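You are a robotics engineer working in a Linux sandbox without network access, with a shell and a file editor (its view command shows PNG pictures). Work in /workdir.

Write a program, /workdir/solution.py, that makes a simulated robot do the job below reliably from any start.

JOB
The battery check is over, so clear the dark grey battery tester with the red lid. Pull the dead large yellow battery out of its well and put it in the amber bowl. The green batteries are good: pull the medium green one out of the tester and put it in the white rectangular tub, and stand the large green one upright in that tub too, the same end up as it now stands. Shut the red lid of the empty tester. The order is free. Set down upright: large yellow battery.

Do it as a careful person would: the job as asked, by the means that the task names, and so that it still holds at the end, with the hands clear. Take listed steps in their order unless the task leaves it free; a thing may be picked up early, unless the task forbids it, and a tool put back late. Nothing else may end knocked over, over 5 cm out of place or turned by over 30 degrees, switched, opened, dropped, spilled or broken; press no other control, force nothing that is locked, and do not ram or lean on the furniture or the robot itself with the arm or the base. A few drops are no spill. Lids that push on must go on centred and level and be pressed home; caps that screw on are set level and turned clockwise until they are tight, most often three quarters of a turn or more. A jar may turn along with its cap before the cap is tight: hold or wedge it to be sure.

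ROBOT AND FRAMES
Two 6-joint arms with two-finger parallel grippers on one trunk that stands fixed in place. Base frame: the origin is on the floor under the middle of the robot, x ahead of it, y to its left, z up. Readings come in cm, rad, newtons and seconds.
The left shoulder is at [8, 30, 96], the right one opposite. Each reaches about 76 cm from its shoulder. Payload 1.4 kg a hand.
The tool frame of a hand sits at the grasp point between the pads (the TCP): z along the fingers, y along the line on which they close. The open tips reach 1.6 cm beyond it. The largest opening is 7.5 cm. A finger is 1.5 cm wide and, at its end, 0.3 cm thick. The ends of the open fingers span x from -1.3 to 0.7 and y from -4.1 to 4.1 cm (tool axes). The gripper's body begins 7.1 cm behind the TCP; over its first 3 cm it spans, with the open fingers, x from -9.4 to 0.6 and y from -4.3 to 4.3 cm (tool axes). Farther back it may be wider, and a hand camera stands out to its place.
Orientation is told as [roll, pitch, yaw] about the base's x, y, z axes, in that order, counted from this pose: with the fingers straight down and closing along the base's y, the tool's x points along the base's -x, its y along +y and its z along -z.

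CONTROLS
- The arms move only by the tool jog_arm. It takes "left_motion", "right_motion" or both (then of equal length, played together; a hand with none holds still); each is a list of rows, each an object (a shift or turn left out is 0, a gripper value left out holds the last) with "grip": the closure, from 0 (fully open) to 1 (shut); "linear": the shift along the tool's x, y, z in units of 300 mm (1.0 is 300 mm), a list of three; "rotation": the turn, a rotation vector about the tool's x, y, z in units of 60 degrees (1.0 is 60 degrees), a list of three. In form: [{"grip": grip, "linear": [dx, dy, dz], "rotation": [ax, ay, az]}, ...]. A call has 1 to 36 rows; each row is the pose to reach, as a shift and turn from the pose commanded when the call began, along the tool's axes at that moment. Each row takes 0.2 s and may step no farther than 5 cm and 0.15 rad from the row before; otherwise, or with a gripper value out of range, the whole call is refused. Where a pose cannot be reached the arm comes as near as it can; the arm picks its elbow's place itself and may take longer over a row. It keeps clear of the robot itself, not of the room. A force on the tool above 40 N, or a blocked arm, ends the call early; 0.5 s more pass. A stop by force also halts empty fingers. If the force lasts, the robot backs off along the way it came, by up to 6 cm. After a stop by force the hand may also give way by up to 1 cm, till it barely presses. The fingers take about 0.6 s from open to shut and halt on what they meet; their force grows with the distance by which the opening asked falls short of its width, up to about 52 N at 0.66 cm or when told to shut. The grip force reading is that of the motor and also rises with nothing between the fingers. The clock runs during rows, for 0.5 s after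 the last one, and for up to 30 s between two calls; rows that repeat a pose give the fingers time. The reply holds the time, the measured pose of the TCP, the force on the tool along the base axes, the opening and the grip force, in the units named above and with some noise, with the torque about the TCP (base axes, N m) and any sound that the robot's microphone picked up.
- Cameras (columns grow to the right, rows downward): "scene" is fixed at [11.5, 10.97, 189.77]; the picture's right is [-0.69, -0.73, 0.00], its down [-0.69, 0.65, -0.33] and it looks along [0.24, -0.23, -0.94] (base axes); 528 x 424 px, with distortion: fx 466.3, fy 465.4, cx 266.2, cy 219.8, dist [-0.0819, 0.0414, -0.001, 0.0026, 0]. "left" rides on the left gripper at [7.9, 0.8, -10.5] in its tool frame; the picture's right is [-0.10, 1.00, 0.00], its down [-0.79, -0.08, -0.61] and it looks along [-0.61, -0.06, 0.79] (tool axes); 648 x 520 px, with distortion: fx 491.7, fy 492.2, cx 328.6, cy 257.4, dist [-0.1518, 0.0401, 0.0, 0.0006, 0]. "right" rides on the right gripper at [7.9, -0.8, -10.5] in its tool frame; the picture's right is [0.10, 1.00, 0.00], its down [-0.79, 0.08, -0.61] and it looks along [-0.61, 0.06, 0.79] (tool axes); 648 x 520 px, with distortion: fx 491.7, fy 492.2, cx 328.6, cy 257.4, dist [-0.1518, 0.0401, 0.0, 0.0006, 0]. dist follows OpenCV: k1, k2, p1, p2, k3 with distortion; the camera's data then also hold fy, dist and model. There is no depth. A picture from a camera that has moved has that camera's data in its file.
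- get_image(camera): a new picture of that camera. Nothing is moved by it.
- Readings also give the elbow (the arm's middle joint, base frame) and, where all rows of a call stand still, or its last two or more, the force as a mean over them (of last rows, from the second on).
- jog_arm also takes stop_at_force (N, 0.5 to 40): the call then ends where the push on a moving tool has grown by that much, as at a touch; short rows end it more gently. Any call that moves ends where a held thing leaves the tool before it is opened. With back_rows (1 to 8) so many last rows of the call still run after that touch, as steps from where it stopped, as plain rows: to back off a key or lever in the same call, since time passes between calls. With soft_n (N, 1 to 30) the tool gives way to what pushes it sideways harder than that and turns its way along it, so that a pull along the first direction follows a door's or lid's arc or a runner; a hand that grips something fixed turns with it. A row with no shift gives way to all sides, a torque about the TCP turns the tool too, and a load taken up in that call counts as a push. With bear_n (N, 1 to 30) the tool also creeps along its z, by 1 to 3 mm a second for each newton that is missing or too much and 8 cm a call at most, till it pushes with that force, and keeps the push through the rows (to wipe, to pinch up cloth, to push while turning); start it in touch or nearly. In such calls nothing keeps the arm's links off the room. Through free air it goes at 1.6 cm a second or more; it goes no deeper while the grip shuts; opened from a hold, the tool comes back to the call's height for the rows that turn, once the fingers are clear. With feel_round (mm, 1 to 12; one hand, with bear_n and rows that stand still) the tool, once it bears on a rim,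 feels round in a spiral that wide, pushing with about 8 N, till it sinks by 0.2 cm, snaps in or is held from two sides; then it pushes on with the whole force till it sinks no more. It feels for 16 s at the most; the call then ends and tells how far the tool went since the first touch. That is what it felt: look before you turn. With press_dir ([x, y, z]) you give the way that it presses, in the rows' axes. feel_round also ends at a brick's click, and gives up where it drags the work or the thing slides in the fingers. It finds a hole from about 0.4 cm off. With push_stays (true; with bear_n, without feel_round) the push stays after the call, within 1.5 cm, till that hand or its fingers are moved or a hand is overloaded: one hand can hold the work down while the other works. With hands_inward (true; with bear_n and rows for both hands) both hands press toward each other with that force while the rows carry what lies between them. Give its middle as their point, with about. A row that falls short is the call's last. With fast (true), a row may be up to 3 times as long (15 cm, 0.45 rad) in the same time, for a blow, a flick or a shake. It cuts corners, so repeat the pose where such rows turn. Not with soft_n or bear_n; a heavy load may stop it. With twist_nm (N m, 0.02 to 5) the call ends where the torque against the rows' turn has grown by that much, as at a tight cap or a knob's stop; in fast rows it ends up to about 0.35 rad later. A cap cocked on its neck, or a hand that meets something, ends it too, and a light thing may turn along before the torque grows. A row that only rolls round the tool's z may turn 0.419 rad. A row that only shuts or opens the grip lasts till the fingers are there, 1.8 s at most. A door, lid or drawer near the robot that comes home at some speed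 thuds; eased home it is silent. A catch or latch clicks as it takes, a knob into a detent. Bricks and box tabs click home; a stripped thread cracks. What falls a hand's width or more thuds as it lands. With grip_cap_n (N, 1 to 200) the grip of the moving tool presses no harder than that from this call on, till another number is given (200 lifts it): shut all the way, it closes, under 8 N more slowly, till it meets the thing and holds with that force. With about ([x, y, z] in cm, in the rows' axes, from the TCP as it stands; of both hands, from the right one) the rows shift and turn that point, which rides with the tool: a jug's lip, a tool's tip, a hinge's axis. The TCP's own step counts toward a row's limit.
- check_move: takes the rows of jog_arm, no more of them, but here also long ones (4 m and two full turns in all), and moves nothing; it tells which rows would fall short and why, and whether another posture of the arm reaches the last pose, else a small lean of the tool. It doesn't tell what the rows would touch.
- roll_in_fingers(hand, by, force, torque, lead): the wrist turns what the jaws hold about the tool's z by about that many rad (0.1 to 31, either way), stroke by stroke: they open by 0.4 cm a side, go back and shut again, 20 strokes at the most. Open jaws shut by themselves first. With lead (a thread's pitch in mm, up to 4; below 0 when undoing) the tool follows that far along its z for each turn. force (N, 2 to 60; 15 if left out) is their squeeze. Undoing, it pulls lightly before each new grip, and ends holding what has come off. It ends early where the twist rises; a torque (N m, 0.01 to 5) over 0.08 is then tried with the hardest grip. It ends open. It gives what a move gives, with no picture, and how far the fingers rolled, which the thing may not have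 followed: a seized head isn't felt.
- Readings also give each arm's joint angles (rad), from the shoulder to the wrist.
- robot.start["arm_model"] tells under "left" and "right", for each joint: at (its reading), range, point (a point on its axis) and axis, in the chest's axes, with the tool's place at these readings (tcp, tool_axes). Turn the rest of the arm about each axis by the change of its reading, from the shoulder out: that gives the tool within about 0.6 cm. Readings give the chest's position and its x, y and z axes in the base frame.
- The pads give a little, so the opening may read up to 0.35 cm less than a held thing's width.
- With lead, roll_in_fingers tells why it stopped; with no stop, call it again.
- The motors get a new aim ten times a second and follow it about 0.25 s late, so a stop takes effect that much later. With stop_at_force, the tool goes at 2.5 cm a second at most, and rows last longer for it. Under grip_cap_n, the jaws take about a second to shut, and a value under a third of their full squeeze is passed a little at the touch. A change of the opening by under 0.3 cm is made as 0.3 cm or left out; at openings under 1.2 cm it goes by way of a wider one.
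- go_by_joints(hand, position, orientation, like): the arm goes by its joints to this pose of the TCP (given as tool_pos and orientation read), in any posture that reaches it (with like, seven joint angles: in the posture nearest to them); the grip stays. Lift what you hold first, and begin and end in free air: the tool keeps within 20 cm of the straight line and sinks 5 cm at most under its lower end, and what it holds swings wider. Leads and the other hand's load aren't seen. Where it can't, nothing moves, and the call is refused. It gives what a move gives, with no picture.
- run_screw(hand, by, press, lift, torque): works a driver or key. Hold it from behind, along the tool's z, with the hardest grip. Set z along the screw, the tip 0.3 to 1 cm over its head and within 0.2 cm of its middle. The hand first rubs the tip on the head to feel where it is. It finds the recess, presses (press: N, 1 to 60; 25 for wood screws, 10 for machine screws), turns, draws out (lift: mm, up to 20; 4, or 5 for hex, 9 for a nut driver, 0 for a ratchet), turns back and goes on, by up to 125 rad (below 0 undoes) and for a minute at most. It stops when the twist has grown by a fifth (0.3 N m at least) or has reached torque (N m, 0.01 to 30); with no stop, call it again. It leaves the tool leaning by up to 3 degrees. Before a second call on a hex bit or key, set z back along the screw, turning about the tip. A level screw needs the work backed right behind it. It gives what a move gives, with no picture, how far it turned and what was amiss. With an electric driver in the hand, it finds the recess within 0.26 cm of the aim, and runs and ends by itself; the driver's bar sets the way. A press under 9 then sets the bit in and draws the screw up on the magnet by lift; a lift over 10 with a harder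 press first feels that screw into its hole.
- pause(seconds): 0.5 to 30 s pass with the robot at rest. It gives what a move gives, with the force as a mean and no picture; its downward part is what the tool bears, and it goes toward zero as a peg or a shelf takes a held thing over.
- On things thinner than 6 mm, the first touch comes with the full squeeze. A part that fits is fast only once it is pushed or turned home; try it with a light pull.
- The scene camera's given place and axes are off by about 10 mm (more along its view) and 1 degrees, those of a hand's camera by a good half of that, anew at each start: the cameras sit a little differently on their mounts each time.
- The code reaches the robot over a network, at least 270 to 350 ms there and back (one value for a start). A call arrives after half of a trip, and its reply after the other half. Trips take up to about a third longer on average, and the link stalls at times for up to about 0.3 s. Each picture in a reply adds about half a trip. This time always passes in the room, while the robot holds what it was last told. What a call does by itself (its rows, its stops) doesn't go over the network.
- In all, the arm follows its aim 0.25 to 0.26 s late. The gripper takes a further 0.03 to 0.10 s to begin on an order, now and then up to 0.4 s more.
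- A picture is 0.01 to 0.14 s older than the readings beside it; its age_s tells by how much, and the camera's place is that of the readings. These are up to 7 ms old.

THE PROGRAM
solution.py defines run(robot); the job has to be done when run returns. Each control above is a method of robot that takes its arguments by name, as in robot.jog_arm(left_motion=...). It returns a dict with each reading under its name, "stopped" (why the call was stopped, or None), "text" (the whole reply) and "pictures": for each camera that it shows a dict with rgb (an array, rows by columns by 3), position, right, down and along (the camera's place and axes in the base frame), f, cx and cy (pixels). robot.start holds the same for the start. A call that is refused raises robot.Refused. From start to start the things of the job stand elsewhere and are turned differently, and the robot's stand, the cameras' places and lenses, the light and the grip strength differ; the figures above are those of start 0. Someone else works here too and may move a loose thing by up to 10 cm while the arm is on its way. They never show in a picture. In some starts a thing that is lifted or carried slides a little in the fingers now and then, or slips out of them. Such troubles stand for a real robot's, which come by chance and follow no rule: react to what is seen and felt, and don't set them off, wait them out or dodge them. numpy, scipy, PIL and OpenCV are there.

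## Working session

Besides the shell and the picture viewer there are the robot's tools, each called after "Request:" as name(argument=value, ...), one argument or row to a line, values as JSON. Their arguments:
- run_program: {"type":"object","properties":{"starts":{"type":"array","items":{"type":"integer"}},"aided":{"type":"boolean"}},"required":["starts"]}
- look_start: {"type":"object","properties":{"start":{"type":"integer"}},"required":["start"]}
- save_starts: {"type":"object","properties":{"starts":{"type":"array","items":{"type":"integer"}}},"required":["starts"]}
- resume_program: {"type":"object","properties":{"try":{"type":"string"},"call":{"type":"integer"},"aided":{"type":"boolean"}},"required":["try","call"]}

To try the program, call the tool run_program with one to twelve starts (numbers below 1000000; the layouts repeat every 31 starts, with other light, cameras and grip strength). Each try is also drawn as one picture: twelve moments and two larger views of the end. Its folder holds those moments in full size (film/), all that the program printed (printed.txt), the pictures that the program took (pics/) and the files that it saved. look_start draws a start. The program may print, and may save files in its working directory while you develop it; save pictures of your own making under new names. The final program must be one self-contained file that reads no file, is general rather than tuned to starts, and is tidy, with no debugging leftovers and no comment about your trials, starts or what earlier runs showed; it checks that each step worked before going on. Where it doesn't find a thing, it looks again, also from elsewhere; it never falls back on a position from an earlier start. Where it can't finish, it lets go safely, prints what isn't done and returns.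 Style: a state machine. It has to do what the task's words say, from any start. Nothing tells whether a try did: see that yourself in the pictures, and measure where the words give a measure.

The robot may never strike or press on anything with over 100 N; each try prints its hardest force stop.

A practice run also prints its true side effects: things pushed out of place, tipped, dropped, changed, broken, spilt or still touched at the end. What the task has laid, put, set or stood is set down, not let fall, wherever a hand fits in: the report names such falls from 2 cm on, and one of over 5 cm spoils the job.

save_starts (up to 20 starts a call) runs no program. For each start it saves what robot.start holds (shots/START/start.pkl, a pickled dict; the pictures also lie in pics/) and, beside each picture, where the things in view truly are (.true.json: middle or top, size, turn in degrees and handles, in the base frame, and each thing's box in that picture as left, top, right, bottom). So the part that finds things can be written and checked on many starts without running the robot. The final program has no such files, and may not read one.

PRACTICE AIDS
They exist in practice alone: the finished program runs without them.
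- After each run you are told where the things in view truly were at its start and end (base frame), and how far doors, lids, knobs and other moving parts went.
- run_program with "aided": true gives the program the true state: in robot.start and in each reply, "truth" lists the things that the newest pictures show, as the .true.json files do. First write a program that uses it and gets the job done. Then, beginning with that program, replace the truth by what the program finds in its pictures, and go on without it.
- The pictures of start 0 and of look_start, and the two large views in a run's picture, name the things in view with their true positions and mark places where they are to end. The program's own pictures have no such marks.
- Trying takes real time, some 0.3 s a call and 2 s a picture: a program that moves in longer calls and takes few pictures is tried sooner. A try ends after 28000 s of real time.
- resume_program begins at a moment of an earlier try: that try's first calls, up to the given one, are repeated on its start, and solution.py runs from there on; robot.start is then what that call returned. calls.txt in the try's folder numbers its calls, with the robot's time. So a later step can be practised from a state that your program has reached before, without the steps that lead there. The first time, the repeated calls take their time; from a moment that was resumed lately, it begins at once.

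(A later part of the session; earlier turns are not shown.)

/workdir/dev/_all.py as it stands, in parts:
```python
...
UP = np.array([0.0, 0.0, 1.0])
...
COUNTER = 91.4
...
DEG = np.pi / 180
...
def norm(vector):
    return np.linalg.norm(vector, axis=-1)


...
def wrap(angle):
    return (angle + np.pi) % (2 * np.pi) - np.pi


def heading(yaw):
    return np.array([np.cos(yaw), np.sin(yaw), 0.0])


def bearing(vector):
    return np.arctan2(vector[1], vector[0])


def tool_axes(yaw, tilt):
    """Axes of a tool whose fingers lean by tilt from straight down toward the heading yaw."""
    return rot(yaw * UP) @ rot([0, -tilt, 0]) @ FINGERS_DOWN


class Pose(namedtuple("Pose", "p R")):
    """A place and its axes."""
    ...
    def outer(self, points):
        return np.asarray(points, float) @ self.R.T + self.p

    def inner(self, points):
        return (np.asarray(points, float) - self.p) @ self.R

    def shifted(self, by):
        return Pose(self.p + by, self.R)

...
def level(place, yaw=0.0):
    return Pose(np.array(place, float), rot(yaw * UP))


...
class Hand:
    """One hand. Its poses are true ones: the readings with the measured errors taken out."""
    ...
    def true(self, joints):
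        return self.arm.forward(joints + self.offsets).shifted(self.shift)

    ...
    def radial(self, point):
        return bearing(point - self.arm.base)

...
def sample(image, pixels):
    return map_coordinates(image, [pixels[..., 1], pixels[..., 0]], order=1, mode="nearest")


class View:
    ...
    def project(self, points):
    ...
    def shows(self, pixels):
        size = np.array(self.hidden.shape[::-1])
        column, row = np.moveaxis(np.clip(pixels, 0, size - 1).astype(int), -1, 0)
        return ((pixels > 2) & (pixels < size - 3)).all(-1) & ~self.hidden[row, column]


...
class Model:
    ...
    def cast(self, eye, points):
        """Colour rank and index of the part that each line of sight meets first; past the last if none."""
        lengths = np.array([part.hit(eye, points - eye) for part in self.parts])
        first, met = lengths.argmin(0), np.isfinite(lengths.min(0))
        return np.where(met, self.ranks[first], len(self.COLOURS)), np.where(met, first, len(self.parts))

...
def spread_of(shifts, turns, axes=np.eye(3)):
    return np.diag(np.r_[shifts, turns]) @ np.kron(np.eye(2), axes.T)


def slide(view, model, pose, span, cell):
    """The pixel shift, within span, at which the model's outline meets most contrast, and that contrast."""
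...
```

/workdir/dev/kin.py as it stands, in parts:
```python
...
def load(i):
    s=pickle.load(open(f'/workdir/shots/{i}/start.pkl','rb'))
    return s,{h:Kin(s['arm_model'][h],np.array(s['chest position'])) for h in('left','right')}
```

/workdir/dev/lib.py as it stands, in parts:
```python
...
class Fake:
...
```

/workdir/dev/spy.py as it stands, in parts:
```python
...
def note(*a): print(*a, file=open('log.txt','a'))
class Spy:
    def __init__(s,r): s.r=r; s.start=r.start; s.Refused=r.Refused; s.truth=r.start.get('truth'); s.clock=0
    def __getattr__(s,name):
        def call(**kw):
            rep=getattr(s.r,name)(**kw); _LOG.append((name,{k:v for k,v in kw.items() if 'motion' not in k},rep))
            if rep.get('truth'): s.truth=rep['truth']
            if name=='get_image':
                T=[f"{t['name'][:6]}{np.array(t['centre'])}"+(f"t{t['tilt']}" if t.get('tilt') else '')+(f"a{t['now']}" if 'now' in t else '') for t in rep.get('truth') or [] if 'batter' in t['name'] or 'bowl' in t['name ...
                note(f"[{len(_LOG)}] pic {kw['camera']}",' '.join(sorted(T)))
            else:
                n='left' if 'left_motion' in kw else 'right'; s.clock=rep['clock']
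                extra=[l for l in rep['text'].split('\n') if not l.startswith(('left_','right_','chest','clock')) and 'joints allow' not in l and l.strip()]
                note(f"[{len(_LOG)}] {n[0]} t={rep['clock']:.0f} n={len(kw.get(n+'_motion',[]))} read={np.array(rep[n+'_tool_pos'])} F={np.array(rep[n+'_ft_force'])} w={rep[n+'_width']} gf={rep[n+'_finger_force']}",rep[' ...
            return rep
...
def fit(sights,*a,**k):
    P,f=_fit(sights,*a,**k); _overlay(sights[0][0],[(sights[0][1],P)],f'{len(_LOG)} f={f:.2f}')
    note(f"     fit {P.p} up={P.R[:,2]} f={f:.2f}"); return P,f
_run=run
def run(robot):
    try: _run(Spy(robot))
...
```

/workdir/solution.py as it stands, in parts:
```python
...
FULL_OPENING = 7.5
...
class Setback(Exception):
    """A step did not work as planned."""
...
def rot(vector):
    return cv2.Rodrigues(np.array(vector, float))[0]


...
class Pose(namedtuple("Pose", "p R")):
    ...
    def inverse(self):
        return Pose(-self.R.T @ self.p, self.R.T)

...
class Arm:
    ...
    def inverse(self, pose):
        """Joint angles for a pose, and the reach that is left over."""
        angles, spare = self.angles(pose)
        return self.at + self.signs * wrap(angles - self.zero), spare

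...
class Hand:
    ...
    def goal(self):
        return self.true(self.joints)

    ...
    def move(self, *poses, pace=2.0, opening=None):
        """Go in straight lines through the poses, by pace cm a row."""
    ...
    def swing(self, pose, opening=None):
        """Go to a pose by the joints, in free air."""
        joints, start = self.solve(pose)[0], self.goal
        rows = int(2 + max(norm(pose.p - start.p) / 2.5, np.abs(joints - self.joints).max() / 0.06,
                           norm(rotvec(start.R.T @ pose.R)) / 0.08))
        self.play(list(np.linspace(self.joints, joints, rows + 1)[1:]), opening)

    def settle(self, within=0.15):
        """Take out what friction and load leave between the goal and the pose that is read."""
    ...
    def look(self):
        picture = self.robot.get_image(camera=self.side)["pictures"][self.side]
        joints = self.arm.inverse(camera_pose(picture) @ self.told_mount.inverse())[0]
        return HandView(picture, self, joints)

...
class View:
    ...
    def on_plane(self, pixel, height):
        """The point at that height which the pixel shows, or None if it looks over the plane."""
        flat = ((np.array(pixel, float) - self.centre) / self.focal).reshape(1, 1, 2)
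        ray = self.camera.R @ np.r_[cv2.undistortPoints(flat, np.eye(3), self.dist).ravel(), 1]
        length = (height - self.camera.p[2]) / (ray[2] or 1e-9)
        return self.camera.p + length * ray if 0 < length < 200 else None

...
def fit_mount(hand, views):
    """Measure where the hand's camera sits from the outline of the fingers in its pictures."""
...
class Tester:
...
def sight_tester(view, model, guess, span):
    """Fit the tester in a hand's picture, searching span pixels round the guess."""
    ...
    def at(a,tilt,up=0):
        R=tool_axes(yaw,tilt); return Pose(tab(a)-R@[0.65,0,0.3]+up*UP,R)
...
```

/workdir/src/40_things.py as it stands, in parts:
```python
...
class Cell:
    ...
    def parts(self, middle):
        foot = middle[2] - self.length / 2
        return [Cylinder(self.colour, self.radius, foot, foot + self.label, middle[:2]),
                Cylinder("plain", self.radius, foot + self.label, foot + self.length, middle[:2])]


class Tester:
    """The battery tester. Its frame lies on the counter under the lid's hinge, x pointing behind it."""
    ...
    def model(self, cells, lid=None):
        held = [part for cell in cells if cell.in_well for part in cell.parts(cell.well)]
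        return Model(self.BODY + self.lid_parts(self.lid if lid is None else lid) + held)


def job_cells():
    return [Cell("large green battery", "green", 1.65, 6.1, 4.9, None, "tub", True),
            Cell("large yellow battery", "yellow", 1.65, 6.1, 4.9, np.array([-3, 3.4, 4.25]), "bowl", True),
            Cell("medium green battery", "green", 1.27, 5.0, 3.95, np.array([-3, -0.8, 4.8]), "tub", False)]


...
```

Request:
run_program(
  starts=[0,5],
  aided=true,
)

```text
start 0: the program ran to its end; ended at 57 s after 47 calls; force stops 0; side effects: none; picture: runs/008_start0/film.png
truly, at the start (base frame, cm): large battery middle [52.0, -6.6, 95.6], turned -90.0 degrees; amber bowl middle [51.6, 9.9, 93.6], turned -72.0 degrees; medium battery middle [52.0, -10.8, 96.2], turned -90.0 degrees; battery tub middle [44.2, -32.2, 93.4], turned -9.0 degrees; large battery middle [39.8, -19.0, 94.4], turned 147.0 degrees; battery tester lid middle [55.4, -10.0, 101.3], turned to 100.0 degrees (shut 0.0, open 100.0); led candle middle [59.1, 27.4, 99.4], turned 10.0 degrees; bunch of bananas middle [62.6, 46.3, 108.7], turned -90.0 degrees; led candle middle [60.6, -37.7, 99.3], turned 60.0 degrees; banana stand middle [65.1, 45.7, 106.5], turned -90.0 degrees; headlamp switch middle [46.7, -79.0, 98.2], slid to -0.0 (shut 0.0, open 0.2); headlamp head middle [46.0, -78.9, 95.0], turned to 0.0 degrees (shut 0.0, open 60.0); bunch of bananas middle [62.8, -62.6, 107.7], turned -90.0 degrees; headlamp middle [50.4, -79.4, 95.8], turned -96.0 degrees
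truly, at the end (base frame, cm): large battery middle [52.0, -6.6, 95.6], turned -90.0 degrees; amber bowl middle [51.6, 9.9, 93.6], turned -72.0 degrees; medium battery middle [52.0, -10.8, 96.2], turned -90.0 degrees; battery tub middle [44.2, -32.2, 93.4], turned -9.0 degrees; large battery middle [39.8, -19.0, 94.4], turned 147.0 degrees; battery tester lid middle [52.8, -10.0, 99.3], turned to 4.0 degrees (shut 0.0, open 100.0); battery tester middle [51.2, -10.0, 95.0], turned -90.0 degrees; led candle middle [60.6, -37.7, 99.3], turned 60.0 degrees; bunch of bananas middle [62.6, 46.3, 108.7], turned -90.0 degrees; led candle middle [59.1, 27.4, 99.4], turned 10.0 degrees; banana stand middle [65.1, 45.7, 106.5], turned -90.0 degrees
truly, parts that move: battery tester lid turns from 0 (shut) to 100 (open) degrees: 100 at the start, 3.3 to 100 on the way, 4 at the end; headlamp switch slides from 0 (shut) to 2 (open) mm: -0 at the start, -0 to -0 on the way, -0 at the end; headlamp head turns from 0 (shut) to 60 (open) degrees: 0 at the start, 0 to 0 on the way, 0 at the end; tap lever turns from 0 (shut) to 35 (open) degrees: 0 at the start, 0 to 0 on the way, 0 at the end

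start 5: the program ran to its end; ended at 63 s after 48 calls; force stops 0; side effects: none; picture: runs/008_start5/film.png
truly, at the start (base frame, cm): large battery middle [67.0, 8.4, 95.6], turned -90.0 degrees; amber bowl middle [54.7, 30.0, 93.6], turned 12.0 degrees; medium battery middle [67.0, 4.2, 96.2], turned -90.0 degrees; battery tub middle [57.2, -17.0, 93.4], turned 136.0 degrees; large battery middle [50.0, 3.9, 94.4], turned -118.0 degrees; battery tester lid middle [70.4, 5.0, 101.3], turned to 100.0 degrees (shut 0.0, open 100.0); led candle middle [75.6, -22.7, 99.3], turned 60.0 degrees; battery tester middle [66.2, 5.0, 95.0], turned -90.0 degrees; headlamp middle [65.4, -64.4, 95.8], turned -96.0 degrees
truly, at the end (base frame, cm): large battery middle [67.0, 8.4, 95.6], turned -90.0 degrees; amber bowl middle [54.7, 30.0, 93.6], turned 12.0 degrees; medium battery middle [67.1, 4.2, 96.2], turned -90.0 degrees; battery tub middle [57.2, -17.0, 93.4], turned 136.0 degrees; large battery middle [50.0, 3.9, 94.4], turned -118.0 degrees; battery tester lid middle [67.8, 5.0, 99.3], turned to 4.0 degrees (shut 0.0, open 100.0); battery tester middle [66.2, 5.0, 95.0], turned -90.0 degrees; led candle middle [75.6, -22.7, 99.3], turned 60.0 degrees; led candle middle [74.1, 42.4, 99.4], turned 10.0 degrees; headlamp switch middle [61.7, -64.0, 98.2], slid to -0.0 (shut 0.0, open 0.2); headlamp head middle [61.0, -63.9, 95.0], turned to 0.0 degrees (shut 0.0, open 60.0)
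truly, parts that move: battery tester lid turns from 0 (shut) to 100 (open) degrees: 100 at the start, 3.7 to 100 on the way, 4 at the end; tap lever turns from 0 (shut) to 35 (open) degrees: 0 at the start, 0 to 0 on the way, 0 at the end; headlamp switch slides from 0 (shut) to 2 (open) mm: -0 at the start, -0 to -0 on the way, -0 at the end; headlamp head turns from 0 (shut) to 60 (open) degrees: 0 at the start, 0 to 0 on the way, 0 at the end
```

```bash
cd /workdir; cat runs/008_start0/log.txt | sed -e 's/amber.*batter\[5[0-9.]* *-10/ LID[/' | cut -c1-210 | tail -52; cat > ov.py <<'EOF'
import sys,glob,cv2,numpy as np
d=glob.glob('/workdir/runs/'+sys.argv[1])[0]; fs=sorted(glob.glob(d+'/o*.jpg'))
if len(sys.argv)>2: fs=[f for a in sys.argv[2].split(',') for f in fs if int(a.split('-')[0])<=int(f.split('/o')[-1][:3])<=int(a.split('-')[-1])]
cols=int(sys.argv[3]) if len(sys.argv)>3 else 4
ims=[cv2.resize(cv2.imread(f),(648,520)) for f in fs]
while len(ims)%cols: ims.append(ims[0]*0)
M=np.vstack([np.hstack(ims[i:i+cols]) for i in range(0,len(ims),cols)]); s=min(1,1500/M.shape[1])
cv2.imwrite('/workdir/v/a.png',cv2.resize(M,None,fx=s,fy=s,interpolation=cv2.INTER_AREA))
EOF
ls runs/008_start0/pics | grep png | tr '\n' ' '
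```

```text
[11] r t=21 n=1 read=[ 56.59  -8.98 108.94] F=[0.4 0.4 0.8] w=0.0 gf=35.4  
[12] r t=22 n=1 read=[ 56.55  -9.11 108.33] F=[2.2 1.4 0.7] w=0.0 gf=35.4  
[13] r t=23 n=1 read=[ 56.46  -9.04 108.69] F=[ 2.   1.1 -0.2] w=0.0 gf=35.6  
[14] pic right amber [51.6  9.9 93.6] batter[ 44.2 -32.2  93.4] batter[ 51.2 -10.   95. ] batter[ 55.4 -10.  101.3]a100.0 large [ 39.8 -19.   94.4] large [52.  -6.6 95.6] medium[ 52.  -10.8  96.2]
[15] r t=26 n=6 read=[ 56.47  -9.12 107.34] F=[6.5 3.3 3.2] w=0.0 gf=36.4  
  a 100 err [-0.02 -0.09  1.03]
[16] pic right amber [51.6  9.9 93.6] batter[ 44.2 -32.2  93.4] batter[ 51.2 -10.   95. ] batter[ 55.4 -10.  101.3]a100.0 large [ 39.8 -19.   94.4] large [52.  -6.6 95.6] medium[ 52.  -10.8  96.2]
[17] r t=28 n=3 read=[ 55.57  -8.94 107.5 ] F=[7.4 2.8 4.6] w=0.0 gf=36.1  
  a 90 err [0.16 0.05 1.07]
[18] pic right amber [51.6  9.9 93.6] batter[ 44.2 -32.2  93.4] batter[ 51.2 -10.   95. ] batter[ 55.2 -10.  101.3]a92.6 large [ 39.8 -19.   94.4] large [52.  -6.6 95.6] medium[ 52.  -10.8  96.2]
[19] r t=30 n=3 read=[ 54.47  -8.93 107.49] F=[6.5 2.  3.4] w=0.0 gf=36.0  
  a 80 err [0.14 0.02 1.14]
[20] pic right amber [51.6  9.9 93.6] batter[ 44.2 -32.2  93.4] batter[ 51.2 -10.   95. ] batter[ 54.8 -10.  101.3]a82.3 large [ 39.8 -19.   94.4] large [52.  -6.6 95.6] medium[ 52.  -10.8  96.2]
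[21] r t=32 n=3 read=[ 53.42  -8.94 107.26] F=[5.4 2.9 3.5] w=0.0 gf=35.5  
  a 70 err [ 0.14 -0.03  1.16]
[22] pic right amber [51.6  9.9 93.6] batter[ 44.2 -32.2  93.4] batter[ 51.2 -10.   95. ] batter[ 54.4 -10.  101.2]a71.8 large [ 39.8 -19.   94.4] large [52.  -6.6 95.6] medium[ 52.  -10.8  96.2]
[23] r t=33 n=3 read=[ 52.32  -8.82 106.47] F=[7.6 3.7 4.2] w=0.0 gf=35.5  
  a 60 err [0.01 0.05 0.82]
[24] pic right amber [51.6  9.9 93.6] batter[ 44.2 -32.2  93.4] batter[ 51.2 -10.   95. ] batter[ 53.8 -10.  101. ]a57.6 large [ 39.8 -19.   94.4] large [52.  -6.6 95.6] medium[ 52.  -10.8  96.2]
[25] r t=35 n=3 read=[ 51.41  -8.79 105.8 ] F=[5.3 1.4 2.6] w=0.0 gf=35.1  
  a 50 err [-0.    0.04  0.76]
[26] pic right amber [51.6  9.9 93.6] batter[ 44.2 -32.2  93.4] batter[ 51.2 -10.   95. ] batter[ 53.5 -10.  100.8]a47.0 large [ 39.8 -19.   94.4] large [52.  -6.6 95.6] medium[ 52.  -10.8  96.2]
[27] r t=37 n=3 read=[ 50.67  -8.8  105.06] F=[5.1 2.7 1.5] w=0.0 gf=35.5  
  a 40 err [ 0.03 -0.    0.77]
[28] pic right amber [51.6  9.9 93.6] batter[ 44.2 -32.2  93.4] batter[ 51.2 -10.   95. ] batter[ 53.2 -10.  100.4]a33.8 large [ 39.8 -19.   94.4] large [52.  -6.6 95.6] medium[ 52.  -10.8  96.2]
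[29] r t=39 n=3 read=[ 50.03  -8.65 104.15] F=[4.8 2.3 1.4] w=0.0 gf=35.6  
  a 30 err [0.03 0.12 0.73]
[30] pic right amber [51.6  9.9 93.6] batter[ 44.2 -32.2  93.4] batter[ 51.2 -10.   95. ] batter[ 52.9 -10.   99.9]a19.1 large [ 39.8 -19.   94.4] large [52.  -6.6 95.6] medium[ 52.  -10.8  96.2]
[31] r t=41 n=3 read=[ 49.48  -8.66 103.19] F=[4.5 1.7 2.1] w=0.0 gf=36.1  
  a 20 err [-0.05  0.09  0.74]
[32] pic right amber [51.6  9.9 93.6] batter[ 44.2 -32.2  93.4] batter[ 51.2 -10.   95. ] batter[ 52.8 -10.   99.4]a5.2 large [ 39.8 -19.   94.4] large [52.  -6.6 95.6] medium[ 52.  -10.8  96.2]
[33] r t=43 n=3 read=[ 49.55  -8.46 103.02] F=[5.9 2.  3.5] w=0.0 gf=35.8  
  a 10 err [0.35 0.29 1.56]
[34] pic right amber [51.6  9.9 93.6] batter[ 44.2 -32.2  93.4] batter[ 51.2 -10.   95. ] batter[ 52.8 -10.   99.3]a3.7 large [ 39.8 -19.   94.4] large [52.  -6.6 95.6] medium[ 52.  -10.8  96.2]
[35] r t=45 n=3 read=[ 49.87  -8.22 102.95] F=[4.6 1.9 4.5] w=0.0 gf=35.6  
  a 0 err [0.82 0.54 2.51]
[36] pic right amber [51.6  9.9 93.6] batter[ 44.2 -32.2  93.4] batter[ 51.2 -10.   95. ] batter[ 52.8 -10.   99.3]a3.5 large [ 39.8 -19.   94.4] large [52.  -6.6 95.6] medium[ 52.  -10.8  96.2]
[37] r t=47 n=3 read=[ 50.44  -7.88 102.85] F=[ 0.5 -0.7  2.5] w=0.0 gf=35.6  
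  press 0 err [1.42 0.91 3.35]
[38] pic right amber [51.6  9.9 93.6] batter[ 44.2 -32.2  93.4] batter[ 51.2 -10.   95. ] batter[ 52.8 -10.   99.3]a3.3 large [ 39.8 -19.   94.4] large [52.  -6.6 95.6] medium[ 52.  -10.8  96.2]
[39] r t=49 n=3 read=[ 50.92  -7.68 102.76] F=[ 0.3 -1.   4.6] w=0.0 gf=35.8  
  press 1 err [1.92 1.13 4.21]
[40] pic right amber [51.6  9.9 93.6] batter[ 44.2 -32.2  93.4] batter[ 51.2 -10.   95. ] batter[ 52.8 -10.   99.3]a3.3 large [ 39.8 -19.   94.4] large [52.  -6.6 95.6] medium[ 52.  -10.8  96.2]
[41] r t=51 n=3 read=[ 51.27  -7.52 102.69] F=[ 0.3 -0.2  6.9] w=0.0 gf=35.8  
  press 2 err [2.29 1.31 5.1 ]
[42] pic right amber [51.6  9.9 93.6] batter[ 44.2 -32.2  93.4] batter[ 51.2 -10.   95. ] batter[ 52.8 -10.   99.3]a3.3 large [ 39.8 -19.   94.4] large [52.  -6.6 95.6] medium[ 52.  -10.8  96.2]
[43] r t=52 n=3 read=[ 51.69  -7.34 102.58] F=[ 0.9 -0.4  7.7] w=0.0 gf=35.9  
  press 3 err [2.74 1.51 5.94]
[44] pic right amber [51.6  9.9 93.6] batter[ 44.2 -32.2  93.4] batter[ 51.2 -10.   95. ] batter[ 52.8 -10.   99.3]a3.4 large [ 39.8 -19.   94.4] large [52.  -6.6 95.6] medium[ 52.  -10.8  96.2]
[45] r t=55 n=5 read=[ 48.98  -8.87 105.28] F=[-3.4 -2.5 -3. ] w=0.0 gf=35.5  
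[46] r t=57 n=6 read=[ 39.2  -11.01 104.74] F=[5.7 2.  3.7] w=0.0 gf=35.7  
[47] pic right amber [51.6  9.9 93.6] batter[ 44.2 -32.2  93.4] batter[ 51.2 -10.   95. ] batter[ 52.8 -10.   99.3]a4.0 large [ 39.8 -19.   94.4] large [52.  -6.6 95.6] medium[ 52.  -10.8  96.2]
000_left.png 000_right.png 000_scene.png 005_right.png 008_right.png 010_right.png 017_right.png 020_right.png 022_right.png 024_right.png 027_right.png 029_right.png 031_right.png 034_right.png 036_right.png 038_right.png 041_right.png 043_right.png 045_right.png 048_right.png 050_right.png 052_right.png 056_right.png 
```

```bash
cd /workdir/src
python3 - <<'EOF'
s=open('40_things.py').read()
s=s.replace('''def job_cells():''','''class Tub:
    """The white rectangular tub, with its long side along x."""

    HALF = np.array([10.0, 7.0])
    HEIGHT, FLOOR = 4.0, 0.4

    def __init__(self):
        self.pose = None

    def spots(self):
        return self.pose.outer([[x, y, self.FLOOR] for x in (-5.5, -4, -2, 0, 2, 4, 5.5) for y in (-2.5, 0, 2.5)])

    def depth(self, points):
        """How far inside the rim the points lie, seen from above."""
        return (self.HALF - np.abs(self.pose.inner(points)[..., :2])).min(-1)


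class Bowl:
    """The shallow amber bowl."""

    RADIUS, HEIGHT, FLOOR = 9.8, 4.5, 0.9

    def __init__(self):
        self.pose = None

    def spots(self):
        ring = [2 * heading(angle) for angle in np.arange(8) * 45 * DEG]
        return self.pose.outer([0 * UP] + ring) + self.FLOOR * UP

    def depth(self, points):
        """How far inside the rim the points lie, seen from above."""
        return self.RADIUS - norm(self.pose.inner(points)[..., :2])


def job_cells():''')
s+='''def sight_cell(view, cell, guess, shifts, turns, axes=np.eye(3), span=0):
    """Fit a battery in a hand's picture near a guess, searching span pixels round it."""
    if span:
        shift, _ = slide(view, cell.model, guess, span, 3)
        guess = guess.shifted(view.camera.R[:, :2] @ shift * norm(guess.p - view.camera.p) / view.focal[0])
    pose, found = fit([(view, cell.model)], guess, guess.p, spread_of(shifts, turns, axes))
    return pose, found * (colour_share(view, cell.model, pose, 0) > 0.4)


def colour_share(view, model, pose, index):
    """How much of a round part shows its colour, where the picture should show that part."""
    part, eye = model.parts[index], pose.inner(view.camera.p)
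    across = np.linspace(-0.8, 0.8, 7) * part.radius
    points = np.stack(np.meshgrid(across, across, np.linspace(*part.ends, 12)[1:-1]), -1).reshape(-1, 3)
    points = points[norm(points[:, :2]) < 0.85 * part.radius] + part.centre
    pixels = view.project(pose.outer(points))
    seen = view.shows(pixels) & (model.cast(eye, points)[1] == index)
    return np.mean(sample(view.maps[part.colour], pixels[seen]) > 0.35) if seen.sum() > 10 else 0.0


def blobs(view, colour, least):
    """Middle pixel and area of each patch of a colour, the largest first."""
    mask = ((view.maps[colour] > 0.4) & ~view.hidden).astype(np.uint8)
    mask = cv2.morphologyEx(mask, cv2.MORPH_CLOSE, np.ones((5, 5), np.uint8))
    _, _, stats, middles = cv2.connectedComponentsWithStats(mask)
    areas = stats[1:, cv2.CC_STAT_AREA]
    return [(middles[1 + i], areas[i]) for i in np.argsort(-areas) if areas[i] >= least]


'''
open('40_things.py','w').write(s)
EOF
cat > 60_plan.py <<'EOF'
# ---------------------------------------------------------------- planning

Grasp = namedtuple("Grasp", "cost hand tilt yaw")
Place = namedtuple("Place", "cost spot yaw final")


def hand_spheres(opening):
    """Spheres (x, y, z, radius in the tool frame) that cover the fingers, the gripper and its camera."""
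    half = opening / 2
    finger = np.array([[0.2, half + 0.1, 1.3, 0.4], [0.1, half + 0.3, -1, 0.6], [-1.5, half + 0.3, -1, 0.6],
                       [-0.3, half + 0.8, -3, 1.0], [-0.6, half + 1.2, -5, 1.3], [-4, half + 1.2, -5, 1.3],
                       [-1.4, 3, -9, 2.1], [-7.4, 3, -9, 2.1]])
    return np.vstack([finger, finger * [1, -1, 1, 1], [[8.6, 0, -11.4, 2.2], [4, 0, -11.5, 1.2]]])


def above_or_beside(points, top, beside):
    """Distance of points from an upright solid, given how far they are beside it."""
    above = points[:, 2] - top
    return np.where((above > 0) & (beside > 0), np.hypot(above, beside), np.maximum(above, beside))


class Planner:
    """Chooses hand, lean and heading for a grasp, and the spot where the battery is set down."""

    TILTS = np.arange(30, 69, 2.5) * DEG
    TURNS = np.arange(-40, 41, 10) * DEG
    DEPTH, SHORT = 1.5, 0.3

    def __init__(self, hands, scene, cells):
        self.hands, self.scene, self.cells = hands, scene, cells

    def clearance(self, poses, opening, cell):
        """The least room that the hand has in these poses, less the doubt about where things stand."""
        spheres, scene = hand_spheres(opening), self.scene
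        points = np.vstack([pose.outer(spheres[:, :3]) for pose in poses])
        rooms = [points[:, 2] - COUNTER]
        for home, wall in ((scene.tub, 0.8), (scene.bowl, 2.0)):
            rooms.append(above_or_beside(points, COUNTER + home.HEIGHT, np.abs(home.depth(points) - wall / 2) - wall / 2) - 0.7)
        for other in self.cells:
            if other is not cell and other.pose is not None and not (other.in_well and cell.in_well):
                upright = abs(other.pose.R[2, 2]) > 0.7
                wide, high = (other.radius, other.length / 2) if upright else (other.length / 2, other.radius)
                rooms.append(above_or_beside(points, other.pose.p[2] + high, norm((points - other.pose.p)[:, :2]) - wide) - 0.4)
        local = scene.tester.pose.inner(points)
        blocks = [(-3.75, 4.15, 6, 2.5)] + ([] if cell.in_well else [(-2.5, 3, 5.5, 7.9), (0.5, 0.8, 5.5, 13.8)])
        for middle, deep, wide, high in blocks:
            beside = np.maximum(np.abs(local[:, 0] - middle) - deep, np.abs(local[:, 1]) - wide)
            rooms.append(above_or_beside(local, high, beside) - 0.3)
        return (np.min(rooms, 0) - np.tile(spheres[:, 3], len(poses))).min()

    def cost(self, hand, poses, opening, cell):
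        margin = hand.margin(*poses)
        if margin < 0.4:
            return np.inf
        room = self.clearance(poses, opening, cell)
        return 0.5 * max(0, 2.5 - margin) + 2 * max(0, 1 - room) + 10 * max(0, -room)

    def opening(self, cell):
        return 2 * cell.radius + 0.8 if cell.in_well else 2 * cell.radius + 2.6

    def grip_pose(self, cell, middle, yaw, tilt):
        """The tool's pose when it holds an upright battery with that middle."""
        return Pose(middle + (cell.length / 2 - self.DEPTH) * UP - self.SHORT * heading(yaw), tool_axes(yaw, tilt))

    def approach(self, cell, yaw, tilt):
        """Poses to look from, to pause just before the battery, and to grip it."""
        grip, back = self.grip_pose(cell, cell.pose.p, yaw, tilt), -heading(yaw)
        return grip.shifted(7 * back + 6 * UP), grip.shifted(3.6 * back), grip

    def well_cost(self, cell, yaw):
        """The fingers pass best between two batteries when the neighbour lies a little farther off."""
        tester = self.scene.tester
        turn = wrap(yaw - bearing(tester.pose.R[:, 0]))
        for other in self.cells:
            if other is not cell and other.in_well:
                away = turn * np.sign(other.well[1] - cell.well[1]) / DEG
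                return (away - 8) ** 2 / 400 if -16 < away < 30 else np.inf
        return (turn / DEG) ** 2 / 1500 if abs(turn) < 36 * DEG else np.inf

    def grasp(self, cell, hand, tilt):
        options = []
        for turn in self.TURNS:
            yaw = hand.radial(cell.pose.p) + turn
            cost = 0.8 * abs(turn) + (self.well_cost(cell, yaw) if cell.in_well else 0)
            if cost < np.inf:
                poses = self.approach(cell, yaw, tilt)
                cost += self.cost(hand, poses + (poses[2].shifted(3 * UP),), self.opening(cell), cell)
            options.append(Grasp(cost + abs(tilt - 45 * DEG), hand, tilt, yaw))
        return min(options, key=lambda option: option.cost)

    def place(self, cell, hand, tilt, spots, final):
        """The best of the (spot, cost) pairs for setting the battery down with this hand and lean."""
        best = Place(np.inf, None, None, final)
        for spot, liking in sorted(spots, key=lambda pair: pair[1]):
            for turn in self.TURNS[::2][np.argsort(np.abs(self.TURNS[::2]))]:
                cost, yaw = liking + 0.8 * abs(turn), hand.radial(spot) + turn
                if cost < best.cost:
                    down = self.grip_pose(cell, spot + cell.length / 2 * UP, yaw, tilt)
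                    cost += self.cost(hand, (down, down.shifted(5.5 * UP)), 2 * cell.radius + 1.8, cell)
                    best = min(best, Place(cost, spot, yaw, final), key=lambda option: option.cost)
        return best

    def elbow_room(self, cell, spot):
        gaps = [norm((other.pose.p - spot)[:2]) for other in self.cells if other is not cell and other.pose is not None]
        return max(0, 7.5 - min(gaps, default=9)) ** 2 / 2

    def home_spots(self, cell, hand):
        """Spots in the battery's home. One that leaves room for another battery is liked better."""
        home = getattr(self.scene, cell.home)
        shared = any(other is not cell and other.home == cell.home and not other.done for other in self.cells)
        spots = []
        for spot in home.spots():
            off = home.pose.inner(spot)
            cost = 0.6 * max(0, 6 - home.depth(spot)) + 0.05 * norm(off[:2]) + self.elbow_room(cell, spot)
            if shared:
                cost += max(0, 4 - abs(off[0])) - 0.08 * (spot - home.pose.p) @ heading(hand.radial(spot)) + 0.5
            spots.append((spot, cost))
        return spots

    def relay_spots(self, cell):
        """Free spots on the counter from which the hand on the home's side can take the battery on."""
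        scene = self.scene
        base = min((hand.arm.base for hand in self.hands), key=lambda base: norm(base - getattr(scene, cell.home).pose.p))
        spots = []
        for x in range(-21, 0, 3):
            for y in range(-18, 19, 3):
                spot = scene.tester.pose.p + [x, y, 0]
                local = scene.tester.pose.inner(spot)
                room = min(-scene.tub.depth(spot), -scene.bowl.depth(spot), max(abs(local[0] + 3.75) - 4.15, abs(local[1]) - 6))
                if room > 3.5 and scene.is_counter(spot):
                    far = norm((spot - base)[:2])
                    spots.append((spot, 3 + 0.4 * max(0, 7 - room) + 0.3 * max(0, far - 54) + self.elbow_room(cell, spot)))
        return spots

    def best_place(self, cell, hand, tilt, relays):
        home = self.place(cell, hand, tilt, self.home_spots(cell, hand), True)
        relay = self.place(cell, hand, tilt, relays, False) if home.cost > 3 else home
        return min(home, relay, key=lambda option: option.cost)

    def plan(self, cell):
        """The cheapest pair of grasp and place, or None."""
        relays = self.relay_spots(cell)
        grasps = sorted((self.grasp(cell, hand, tilt) for hand in self.hands for tilt in self.TILTS), key=lambda g: g.cost)
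        best, least = None, 30
        for grasp in grasps:
            if grasp.cost < least:
                place = self.best_place(cell, grasp.hand, grasp.tilt, relays)
                if grasp.cost + place.cost < least:
                    best, least = (grasp, place), grasp.cost + place.cost
        return best


EOF
cd ../dev; cat > stub.py <<'EOF'
class Scene:
    def __init__(s,robot):
        s.robot=robot; s.tester,s.tub,s.bowl=Tester(),Tub(),Bowl()
    def survey(s,truth=None):
        for t in truth or s.robot.get_image(camera='scene')['truth']:
            if t['name']=='battery tester lid': s.tester.pose=level(np.r_[t['pivot'][:2],COUNTER])
            if t['name']=='battery tub': s.tub.pose=level(np.r_[t['centre'][:2],COUNTER],t['yaw']*DEG)
            if t['name']=='amber bowl': s.bowl.pose=level(np.r_[t['centre'][:2],COUNTER])
    def is_counter(s,p): return p[0]>s.tester.pose.p[0]-19.5
EOF
cat > t4.py <<'EOF'
from lib import *
exec(open('stub.py').read())
for st in range(20):
    rb=Fake(st); T=json.load(open(f'/workdir/shots/{st}/pics/000_scene.true.json'))['things']
    S=Scene(rb); S.survey(T); cells=job_cells(); hands=[Hand(rb,s) for s in('left','right')]
    cells[0].pose=level([t for t in T if t['name']=='large battery' and t['foot_top_z'][0]<92][0]['centre'])
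    for c in cells[1:]: c.pose=level(S.tester.pose.outer(c.well))
    P=Planner(hands,S,cells); out=f'{st:2d} {S.tester.pose.p[:2]}'; t=time.time()
    for n in range(6):
        todo=[c for c in cells if not c.done]
        if not todo: break
        if not todo[0].in_well: todo=todo[:1]
        plans=[(c,P.plan(c)) for c in todo]; plans=[p for p in plans if p[1]]
        if not plans: out+=' NONE'; break
        c,(g,p)=min(plans,key=lambda a:a[1][0].cost+a[1][1].cost*0)
        out+=f" | {c.name[0]+c.colour[0]} {g.hand.side[0]} t{g.tilt/DEG:.0f} y{g.yaw/DEG:.0f} {g.cost:.1f} {'>' if p.final else 'RELAY'+str(p.spot[:2]-S.tester.pose.p[:2])} y{p.yaw/DEG:.0f} {p.cost:.1f}"
        c.in_well=False; c.pose=level(p.spot+c.length/2*UP); c.done=p.final
    print(out,f'{time.time()-t:.1f}s')
EOF
python3 t4.py
```

```text
 0 [ 55. -10.] | lg r t40 y-12 0.5 > y-4 0.4 | mg r t45 y13 0.2 > y-3 0.2 | ly r t52 y7 0.4 > y41 0.0 0.3s
 1 [70. 15.] | lg r t48 y29 0.2 > y24 0.5 | ly l t52 y-11 0.1 > y6 0.0 | mg l t58 y-15 0.4 > y-40 3.8 0.7s
 2 [70. 15.] | lg r t58 y43 0.2 > y33 0.7 | ly l t52 y-11 0.1 > y12 0.0 | mg l t55 y-15 0.3 > y-43 1.6 0.6s
 3 [70. 15.] | lg r t55 y41 0.2 > y21 0.6 | ly l t52 y-11 0.2 > y7 0.0 | mg l t52 y-15 0.5 RELAY[-18. -12.] y-30 3.8 | mg r t45 y36 0.0 > y13 0.2 0.9s
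 4 [70. 15.] | lg r t58 y40 0.2 > y20 0.5 | ly l t52 y-11 0.2 > y3 0.0 | mg l t52 y-15 0.5 RELAY[-18. -15.] y-33 4.1 | mg r t45 y33 0.0 > y13 0.2 1.0s
 5 [70.  5.] | lg r t45 y38 0.0 > y11 0.5 | ly l t60 y-9 0.4 > y0 0.0 | mg l t58 y-23 1.3 > y-42 1.5 0.6s
 6 [70. 15.] | lg r t50 y46 0.1 > y11 0.5 | ly l t52 y-11 0.2 > y7 0.0 | mg l t55 y-15 0.3 > y-44 0.6 0.4s
 7 [60. -5.] | lg r t40 y25 0.1 > y-3 0.4 | mg r t45 y15 0.3 > y-4 0.2 | ly l t50 y-12 0.5 > y-18 0.0 0.4s
 8 [70. 15.] | lg r t52 y47 0.1 > y28 0.6 | ly l t55 y-11 0.2 > y4 0.0 | mg l t55 y-15 0.3 > y-36 3.6 0.6s
 9 [60.  5.] | lg r t45 y48 0.0 > y13 0.6 | ly l t45 y-13 0.2 > y4 0.0 | mg l t45 y-7 0.3 > y-47 0.2 0.3s
10 [70. 15.] | lg l t50 y-14 0.1 > y-31 0.9 | ly l t52 y-11 0.1 > y11 0.0 | mg l t58 y-15 0.4 > y-17 2.1 0.5s
11 [55.  0.] | lg r t40 y22 0.1 > y-2 0.4 | ly l t45 y-10 0.3 > y-13 0.0 | mg r t45 y12 0.4 > y-7 0.2 0.3s
12 [70. 15.] | lg r t58 y44 0.7 > y15 0.6 | ly l t52 y-11 0.2 > y7 0.0 | mg l t58 y-15 0.4 > y-36 1.1 0.5s
13 [ 70. -15.] | lg r t45 y12 0.0 > y-5 0.6 | mg r t52 y13 0.3 > y-13 0.3 | ly r t58 y7 0.4 RELAY[-18.  18.] y36 3.0 | ly l t45 y-30 0.0 > y-12 0.0 0.6s
14 [70. -5.] | lg r t45 y27 0.0 > y9 0.6 | mg r t55 y12 1.4 > y-1 0.2 | ly l t63 y-17 1.7 > y-10 0.1 0.5s
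15 [70. 15.] | lg r t45 y36 0.0 > y14 0.6 | ly l t52 y-11 0.1 > y5 0.0 | mg l t55 y-15 0.3 > y-39 0.5 0.4s
16 [55. 10.] | lg r t45 y46 0.0 > y10 0.6 | ly l t45 y-10 0.1 > y3 0.0 | mg l t45 y-14 0.3 > y-56 0.2 0.3s
17 [55.  0.] | lg r t45 y2 0.3 > y-5 0.6 | ly l t45 y-10 0.3 > y-5 0.0 | mg r t45 y12 0.4 > y8 0.2 0.4s
18 [60.  5.] | lg r t40 y40 0.1 > y24 0.6 | ly l t45 y-13 0.2 > y-8 0.0 | mg r t52 y14 0.6 > y12 0.2 0.6s
19 [70. 15.] | lg r t48 y37 0.0 > y19 0.6 | ly l t52 y-11 0.2 > y4 0.0 | mg l t52 y-15 0.5 RELAY[-18. -15.] y-33 3.3 | mg r t45 y23 0.1 > y10 0.2 1.0s
```

```bash
cd /workdir/src
cat > 70_job.py <<'EOF'
# ---------------------------------------------------------------- the state machine

class Job:
    """Each state is a method that does its step, checks it and returns the next state."""

    SETBACKS = 14

    def __init__(self, robot):
        self.hands = [Hand(robot, side) for side in ("left", "right")]
        self.scene, self.cells = Scene(robot), job_cells()
        self.tester = self.scene.tester
        self.planner = Planner(self.hands, self.scene, self.cells)
        self.hand = self.cell = self.grasp = self.place = self.held = None
        self.setbacks = 0

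    def run(self):
        state = self.wake
        while state:
            try:
                state = state()
            except Setback as setback:
                print(f"{state.__name__}: {setback}")
                self.setbacks += 1
                state = None

    # ---- moves that the states share

    def park(self, hand):
        yaw = np.sign(hand.arm.base[1]) * 35 * DEG
        rest = Pose(hand.arm.base * [1, 1, 0] + 24 * heading(yaw) + (COUNTER + 17) * UP, tool_axes(yaw, 30 * DEG))
        if norm(hand.goal.p - rest.p) > 2:
            hand.swing(rest)

    def take(self, hand):
        """Make this the working hand, with the other one out of its way."""
        for other in self.hands:
            if other is not hand:
                self.park(other)
        self.hand = hand

    def clear_of(self, pose):
        """A pose drawn back from this one and high enough to travel at."""
        back = -heading(self.hand.radial(pose.p))
        options = [pose.shifted(far * back + max(0, COUNTER + 15 - pose.p[2]) * UP) for far in range(3, 16, 2)]
        return next((option for option in options if self.hand.margin(option) > 1), options[-1])

    def travel(self, pose, opening=None):
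        self.hand.swing(self.clear_of(pose), opening)
        self.hand.move(pose)
        self.hand.settle(0.3)

    def look_at(self, target, distance=17):
        """Bring the working hand to where its camera shows the target just under the fingertips."""
        hand, yaw = self.hand, self.hand.radial(target)
        for far in np.arange(distance, 50, 2.0):
            place = target * [1, 1, 0] - far * heading(yaw) + (COUNTER + 15.5) * UP
            tilt = np.arctan2(far + 13, place[2] + 3 - target[2]) - 26 * DEG
            pose = Pose(place, tool_axes(yaw, max(tilt, 30 * DEG)))
            if hand.margin(pose) > 1:
                hand.swing(pose, FULL_OPENING)
                return hand.look()
        raise Setback("no pose to look from")

    def seat_cells(self, tester_pose):
        for cell in self.cells:
            if cell.in_well:
                cell.pose = level(tester_pose.outer(cell.well))

    def see_tester(self, view):
        """Update the tester and the batteries in it from a hand's picture."""
        model, known = self.tester.model(self.cells), self.tester.pose
        pose, found = fit([(view, model)], known, known.outer(Tester.MIDDLE), spread_of([1] * 3, [0.02, 0.02, 0.04]))
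        if found < 0.6:
            pose, found = max((pose, found), sight_tester(view, model, known, 240), key=lambda pair: pair[1])
        if found < 0.5:
            raise Setback("the tester is not where it was")
        self.tester.pose = level(pose.outer(Tester.MIDDLE) - rot(bearing(pose.R[:, 0]) * UP) @ Tester.MIDDLE, bearing(pose.R[:, 0]))
        self.seat_cells(pose)

    def spot_cell(self, view, cell):
        """Search a hand's picture for a battery that stands free. Gives its pose or None."""
        for pixel, area in blobs(view, cell.colour, 150)[:6]:
            middle = view.on_plane(pixel, COUNTER + cell.label / 2)
            if middle is None or norm(middle - self.tester.pose.p) > 60:
                continue
            guess = level(middle + (cell.length - cell.label) / 2 * UP)
            if not 0.25 < area / (2 * cell.radius * cell.label * (view.focal[0] / norm(middle - view.camera.p)) ** 2) < 1.6:
                continue
            pose, found = sight_cell(view, cell, guess, [3, 3, 0.4], [0.02, 0.02, 0])
            taken = [other.pose.p for other in self.cells if other is not cell and other.pose is not None]
            if found > 0.55 and abs(pose.p[2] - guess.p[2]) < 1.3 and all(norm((pose.p - place)[:2]) > 2.5 for place in taken):
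                return level(pose.p)
        return None

    def see_cell(self, view):
        """Update the battery that is worked on from a hand's picture."""
        cell = self.cell
        if cell.in_well:
            return self.see_tester(view)
        pose, found = sight_cell(view, cell, cell.pose, [1.5, 1.5, 0.7], [0.02, 0.02, 0], span=45)
        cell.pose = level(pose.p) if found > 0.55 else self.spot_cell(view, cell)
        if cell.pose is None:
            raise Setback(f"the {cell.name} is not where it was")

    def see_held(self, view):
        """Update how the battery sits in the fingers."""
        cell, hand = self.cell, self.hand
        if not -0.55 < hand.width - 2 * cell.radius < 0.25:
            raise Setback(f"the {cell.name} is not in the fingers")
        pose, found = sight_cell(view, cell, view.tool @ self.held, [0.7, 0.2, 0.7], [0.04, 0.15, 0.04], view.tool.R, 45)
        if found > 0.45:
            self.held = view.tool.inverse() @ pose

    # ---- states

    def wake(self):
        for hand in self.hands:
            if hand.goal.p[2] < COUNTER + 7:
                hand.move(hand.goal.shifted((COUNTER + 7 - hand.goal.p[2]) * UP))
            self.park(hand)
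        return self.survey

    def survey(self):
        self.scene.survey()
        self.seat_cells(self.tester.pose)
        return self.calibrate

    def calibrate(self):
        for hand in self.hands:
            if not hand.calibrated:
                self.take(hand)
                view = self.look_at(self.tester.pose.outer(Tester.MIDDLE))
                hand.grip(4.2)
                hand.mount, found = fit_mount(hand, [view, hand.look()])
                if found < 0.45:
                    raise Setback("the fingers were not found in the picture")
                view.place()
                seen, found = sight_tester(view, self.tester.model(self.cells), self.tester.pose, 200)
                if found < 0.55:
                    raise Setback("the tester was not found in the picture")
                hand.calibrate(view, seen, self.tester.pose)
                view.place()
                for cell in self.cells:
                    if cell.pose is None:
                        cell.pose = self.spot_cell(view, cell)
        return self.choose

    def choose(self):
        """Loose batteries come first, since they may stand in the way of those in the tester."""
        todo = [cell for cell in self.cells if not cell.done]
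        if not todo:
            return self.shut_lid
        todo = [cell for cell in todo if not cell.in_well][:1] or todo
        self.cell = todo[0]
        if self.cell.pose is None:
            return self.search
        plans = [(cell, plan) for cell in todo for plan in [self.planner.plan(cell)] if plan]
        if not plans:
            raise Setback(f"no hand can reach the {self.cell.name}")
        self.cell, (self.grasp, self.place) = min(plans, key=lambda pair: pair[1][0].cost)
        self.take(self.grasp.hand)
        return self.aim

    def search(self):
        cell = self.cell
        for x, y in ((-18, -8), (-18, 8), (-10, -20), (-10, 20), (-20, -24), (-20, 24)):
            target = self.tester.pose.p + [x, y, 2]
            self.take(min(self.hands, key=lambda hand: abs(norm(hand.arm.base - target) - 48)))
            cell.pose = self.spot_cell(self.look_at(target, 14), cell)
            if cell.pose is not None:
                return self.choose
        raise Setback(f"the {cell.name} was not found")

    def aim(self):
        """Look at the battery from close by; plan anew if it is not where it was thought to be."""
        cell, (_, hand, tilt, yaw) = self.cell, self.grasp
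        planned = cell.pose.p
        self.travel(self.planner.approach(cell, yaw, tilt)[0], FULL_OPENING)
        self.see_cell(hand.look())
        if norm(cell.pose.p - planned) > 2:
            hand.move(self.clear_of(hand.goal))
            return self.choose
        return self.reach

    def reach(self):
        cell, (_, hand, tilt, yaw) = self.cell, self.grasp
        before = self.planner.approach(cell, yaw, tilt)[1]
        hand.move(before.shifted(UP - heading(yaw)), opening=self.planner.opening(cell))
        for _ in range(4):
            hand.move(before, pace=0.6)
            hand.settle()
            planned = cell.pose.p
            self.see_cell(hand.look())
            if norm(cell.pose.p - planned) > 2:
                raise Setback(f"the {cell.name} has moved")
            _, before, grip = self.planner.approach(cell, yaw, tilt)
            off = hand.pose.p - before.p
            if abs(off @ grip.R[:, 1]) < 0.2 and abs(off[2]) < 0.4:
                break
        hand.move(grip, pace=0.5)
        hand.settle(0.25)
        return self.close

    def close(self):
        cell, hand = self.cell, self.hand
        self.held = hand.pose.inverse() @ cell.pose
        hand.grip(0)
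        self.see_held(hand.look())
        return self.lift

    def lift(self):
        cell, hand = self.cell, self.hand
        hand.move(hand.goal.shifted(3 * UP), pace=0.5)
        hand.settle(0.4)
        self.see_held(hand.look())
        cell.in_well = False
        return self.carry

    def set_down_pose(self):
        """The tool's pose that stands the held battery upright on its spot."""
        cell, axes = self.cell, tool_axes(self.place.yaw, self.grasp.tilt)
        axes = rot(np.cross(axes @ self.held.R[:, 2], UP)) @ axes
        return Pose(self.place.spot + cell.length / 2 * UP - axes @ self.held.p, axes)

    def carry(self):
        hand, planner = self.hand, self.planner
        start, down = hand.goal, self.set_down_pose()
        over = down.shifted(5.5 * UP)
        away = Pose(start.p * [1, 1, 0] - 4 * heading(self.grasp.yaw) + over.p[2] * UP, start.R)
        hand.move(away, over)
        hand.settle(0.4)
        self.see_held(hand.look())
        return self.lower

    def lower(self):
        hand, down = self.hand, self.set_down_pose()
        hand.move(down.shifted(1.5 * UP), pace=1.0)
        hand.settle(0.25)
        for _ in range(8):
            high = hand.pose.p[2]
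            hand.move(hand.goal.shifted(-0.7 * UP), pace=0.35)
            if high - hand.pose.p[2] < 0.25 and hand.pose.p[2] - hand.goal.p[2] > 0.9:
                return self.release
        raise Setback("the battery met no floor")

    def release(self):
        cell, hand = self.cell, self.hand
        cell.pose = level((hand.pose @ self.held).p)
        hand.move(hand.goal.shifted(0.5 * (hand.pose.p[2] - hand.goal.p[2]) * UP))
        hand.grip(2 * cell.radius + 1.8)
        self.held = None
        hand.move(hand.goal.shifted(5 * UP - 1.5 * heading(self.place.yaw)), pace=1.0)
        hand.move(self.clear_of(hand.goal).shifted(-4 * heading(self.place.yaw)), opening=FULL_OPENING)
        self.see_cell(hand.look())
        cell.done = self.place.final
        return self.choose

    def shut_lid(self):
        tester = self.tester
        self.take(min(self.hands, key=lambda hand: norm(hand.arm.base - tester.pose.p)))
        hand, square = self.hand, bearing(tester.pose.R[:, 0])
        yaw = square + 0.6 * wrap(hand.radial(tester.pose.p) - square)

        def on_tab(angle, tilt, above):
            axes = tool_axes(yaw, tilt)
            tab = tester.pose.outer(Tester.HINGE + 6.17 * np.array([-np.cos(angle), 0, np.sin(angle)]))
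            return Pose(tab - axes @ [0.65, 0, 0.3] + above * UP, axes)

        tilt = next(tilt for tilt in np.arange(45, 90, 3) * DEG if hand.margin(on_tab(tester.lid, tilt, 2)) > 1)
        self.travel(on_tab(tester.lid, tilt, 2).shifted(-8 * heading(yaw)), FULL_OPENING)
        self.see_tester(hand.look())
        hand.move(on_tab(tester.lid, tilt, 2), opening=0)
        hand.settle(0.3)
        last = min(tilt, 55 * DEG)
        hand.move(*[on_tab(share * tester.lid, last + share * (tilt - last), -0.8) for share in np.linspace(1, 0, 11)], pace=0.6)
        hand.look()
        for _ in range(3):
            hand.move(hand.goal.shifted(-UP - 0.4 * heading(yaw)), pace=0.5)
            hand.look()
        hand.move(hand.goal.shifted(8 * UP))
        hand.move(self.clear_of(hand.goal).shifted(-6 * heading(yaw)), opening=FULL_OPENING)
        hand.look()
        self.park(hand)
        return None


def run(robot):
    Job(robot).run()
EOF
cat > /workdir/mk.sh <<'EOF'
#!/bin/sh
# usage: mk.sh [final | extra files...]
cd /workdir
if [ "$1" = final ]; then cat src/[0-9]*.py > solution.py
else cat src/[0-9]*.py "$@" dev/spy.py > solution.py; fi
python3 -m py_compile solution.py && wc -l solution.py
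EOF
cd ..; python3 - <<'EOF'
s=open('dev/spy.py').read()
s=s.replace('''_run=run
''','''def _wrap(name):
    f=getattr(Job,name)
    def g(self):
        note(f"== {name}",self.cell.name if self.cell else '',*( [f"{self.grasp.hand.side} tilt {self.grasp.tilt/DEG:.0f} yaw {self.grasp.yaw/DEG:.0f} c{self.grasp.cost:.1f} place {self.place.spot} {self.place.yaw/DEG:.0f} c{self.place.cost:.1f} {self.place.final}"] if name=='aim' else []))
        try: return f(self)
        except Setback as e: note('!! SETBACK',name,e); raise
    g.__name__=name; setattr(Job,name,g)
import inspect,re
_src=open('/workdir/src/70_job.py').read().split('# ---- states')[1]
for _n in re.findall(r'    def (\\w+)\\(self\\):',_src):
    if not _n.endswith('pose'): _wrap(_n)
_run=run
''')
s=s.replace('''T=[f"{t['name'][:6]}{np.array(t['centre'])}"+(f"t{t['tilt']}" if t.get('tilt') else '')+(f"a{t['now']}" if 'now' in t else '') for t in rep.get('truth') or [] if 'batter' in t['name'] or 'bowl' in t['name']]''',
'''T=[f"{t['name'].split()[0 if t['name'].endswith('y') else -1]}{t['centre']}"+(f"t{t['tilt']}" if t.get('tilt') else '')+(f"a{t['now']}" if 'now' in t else '') for t in rep.get('truth') or [] if 'batter' in t['name'] or 'bowl' in t['name']]
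                T=[t for t in T if t not in s.seen]; s.seen|=set(T)''').replace("s.clock=0\n","s.clock=0; s.seen=set()\n")
open('dev/spy.py','w').write(s)
EOF
./mk.sh dev/stub.py
```

```text
1159 solution.py
```

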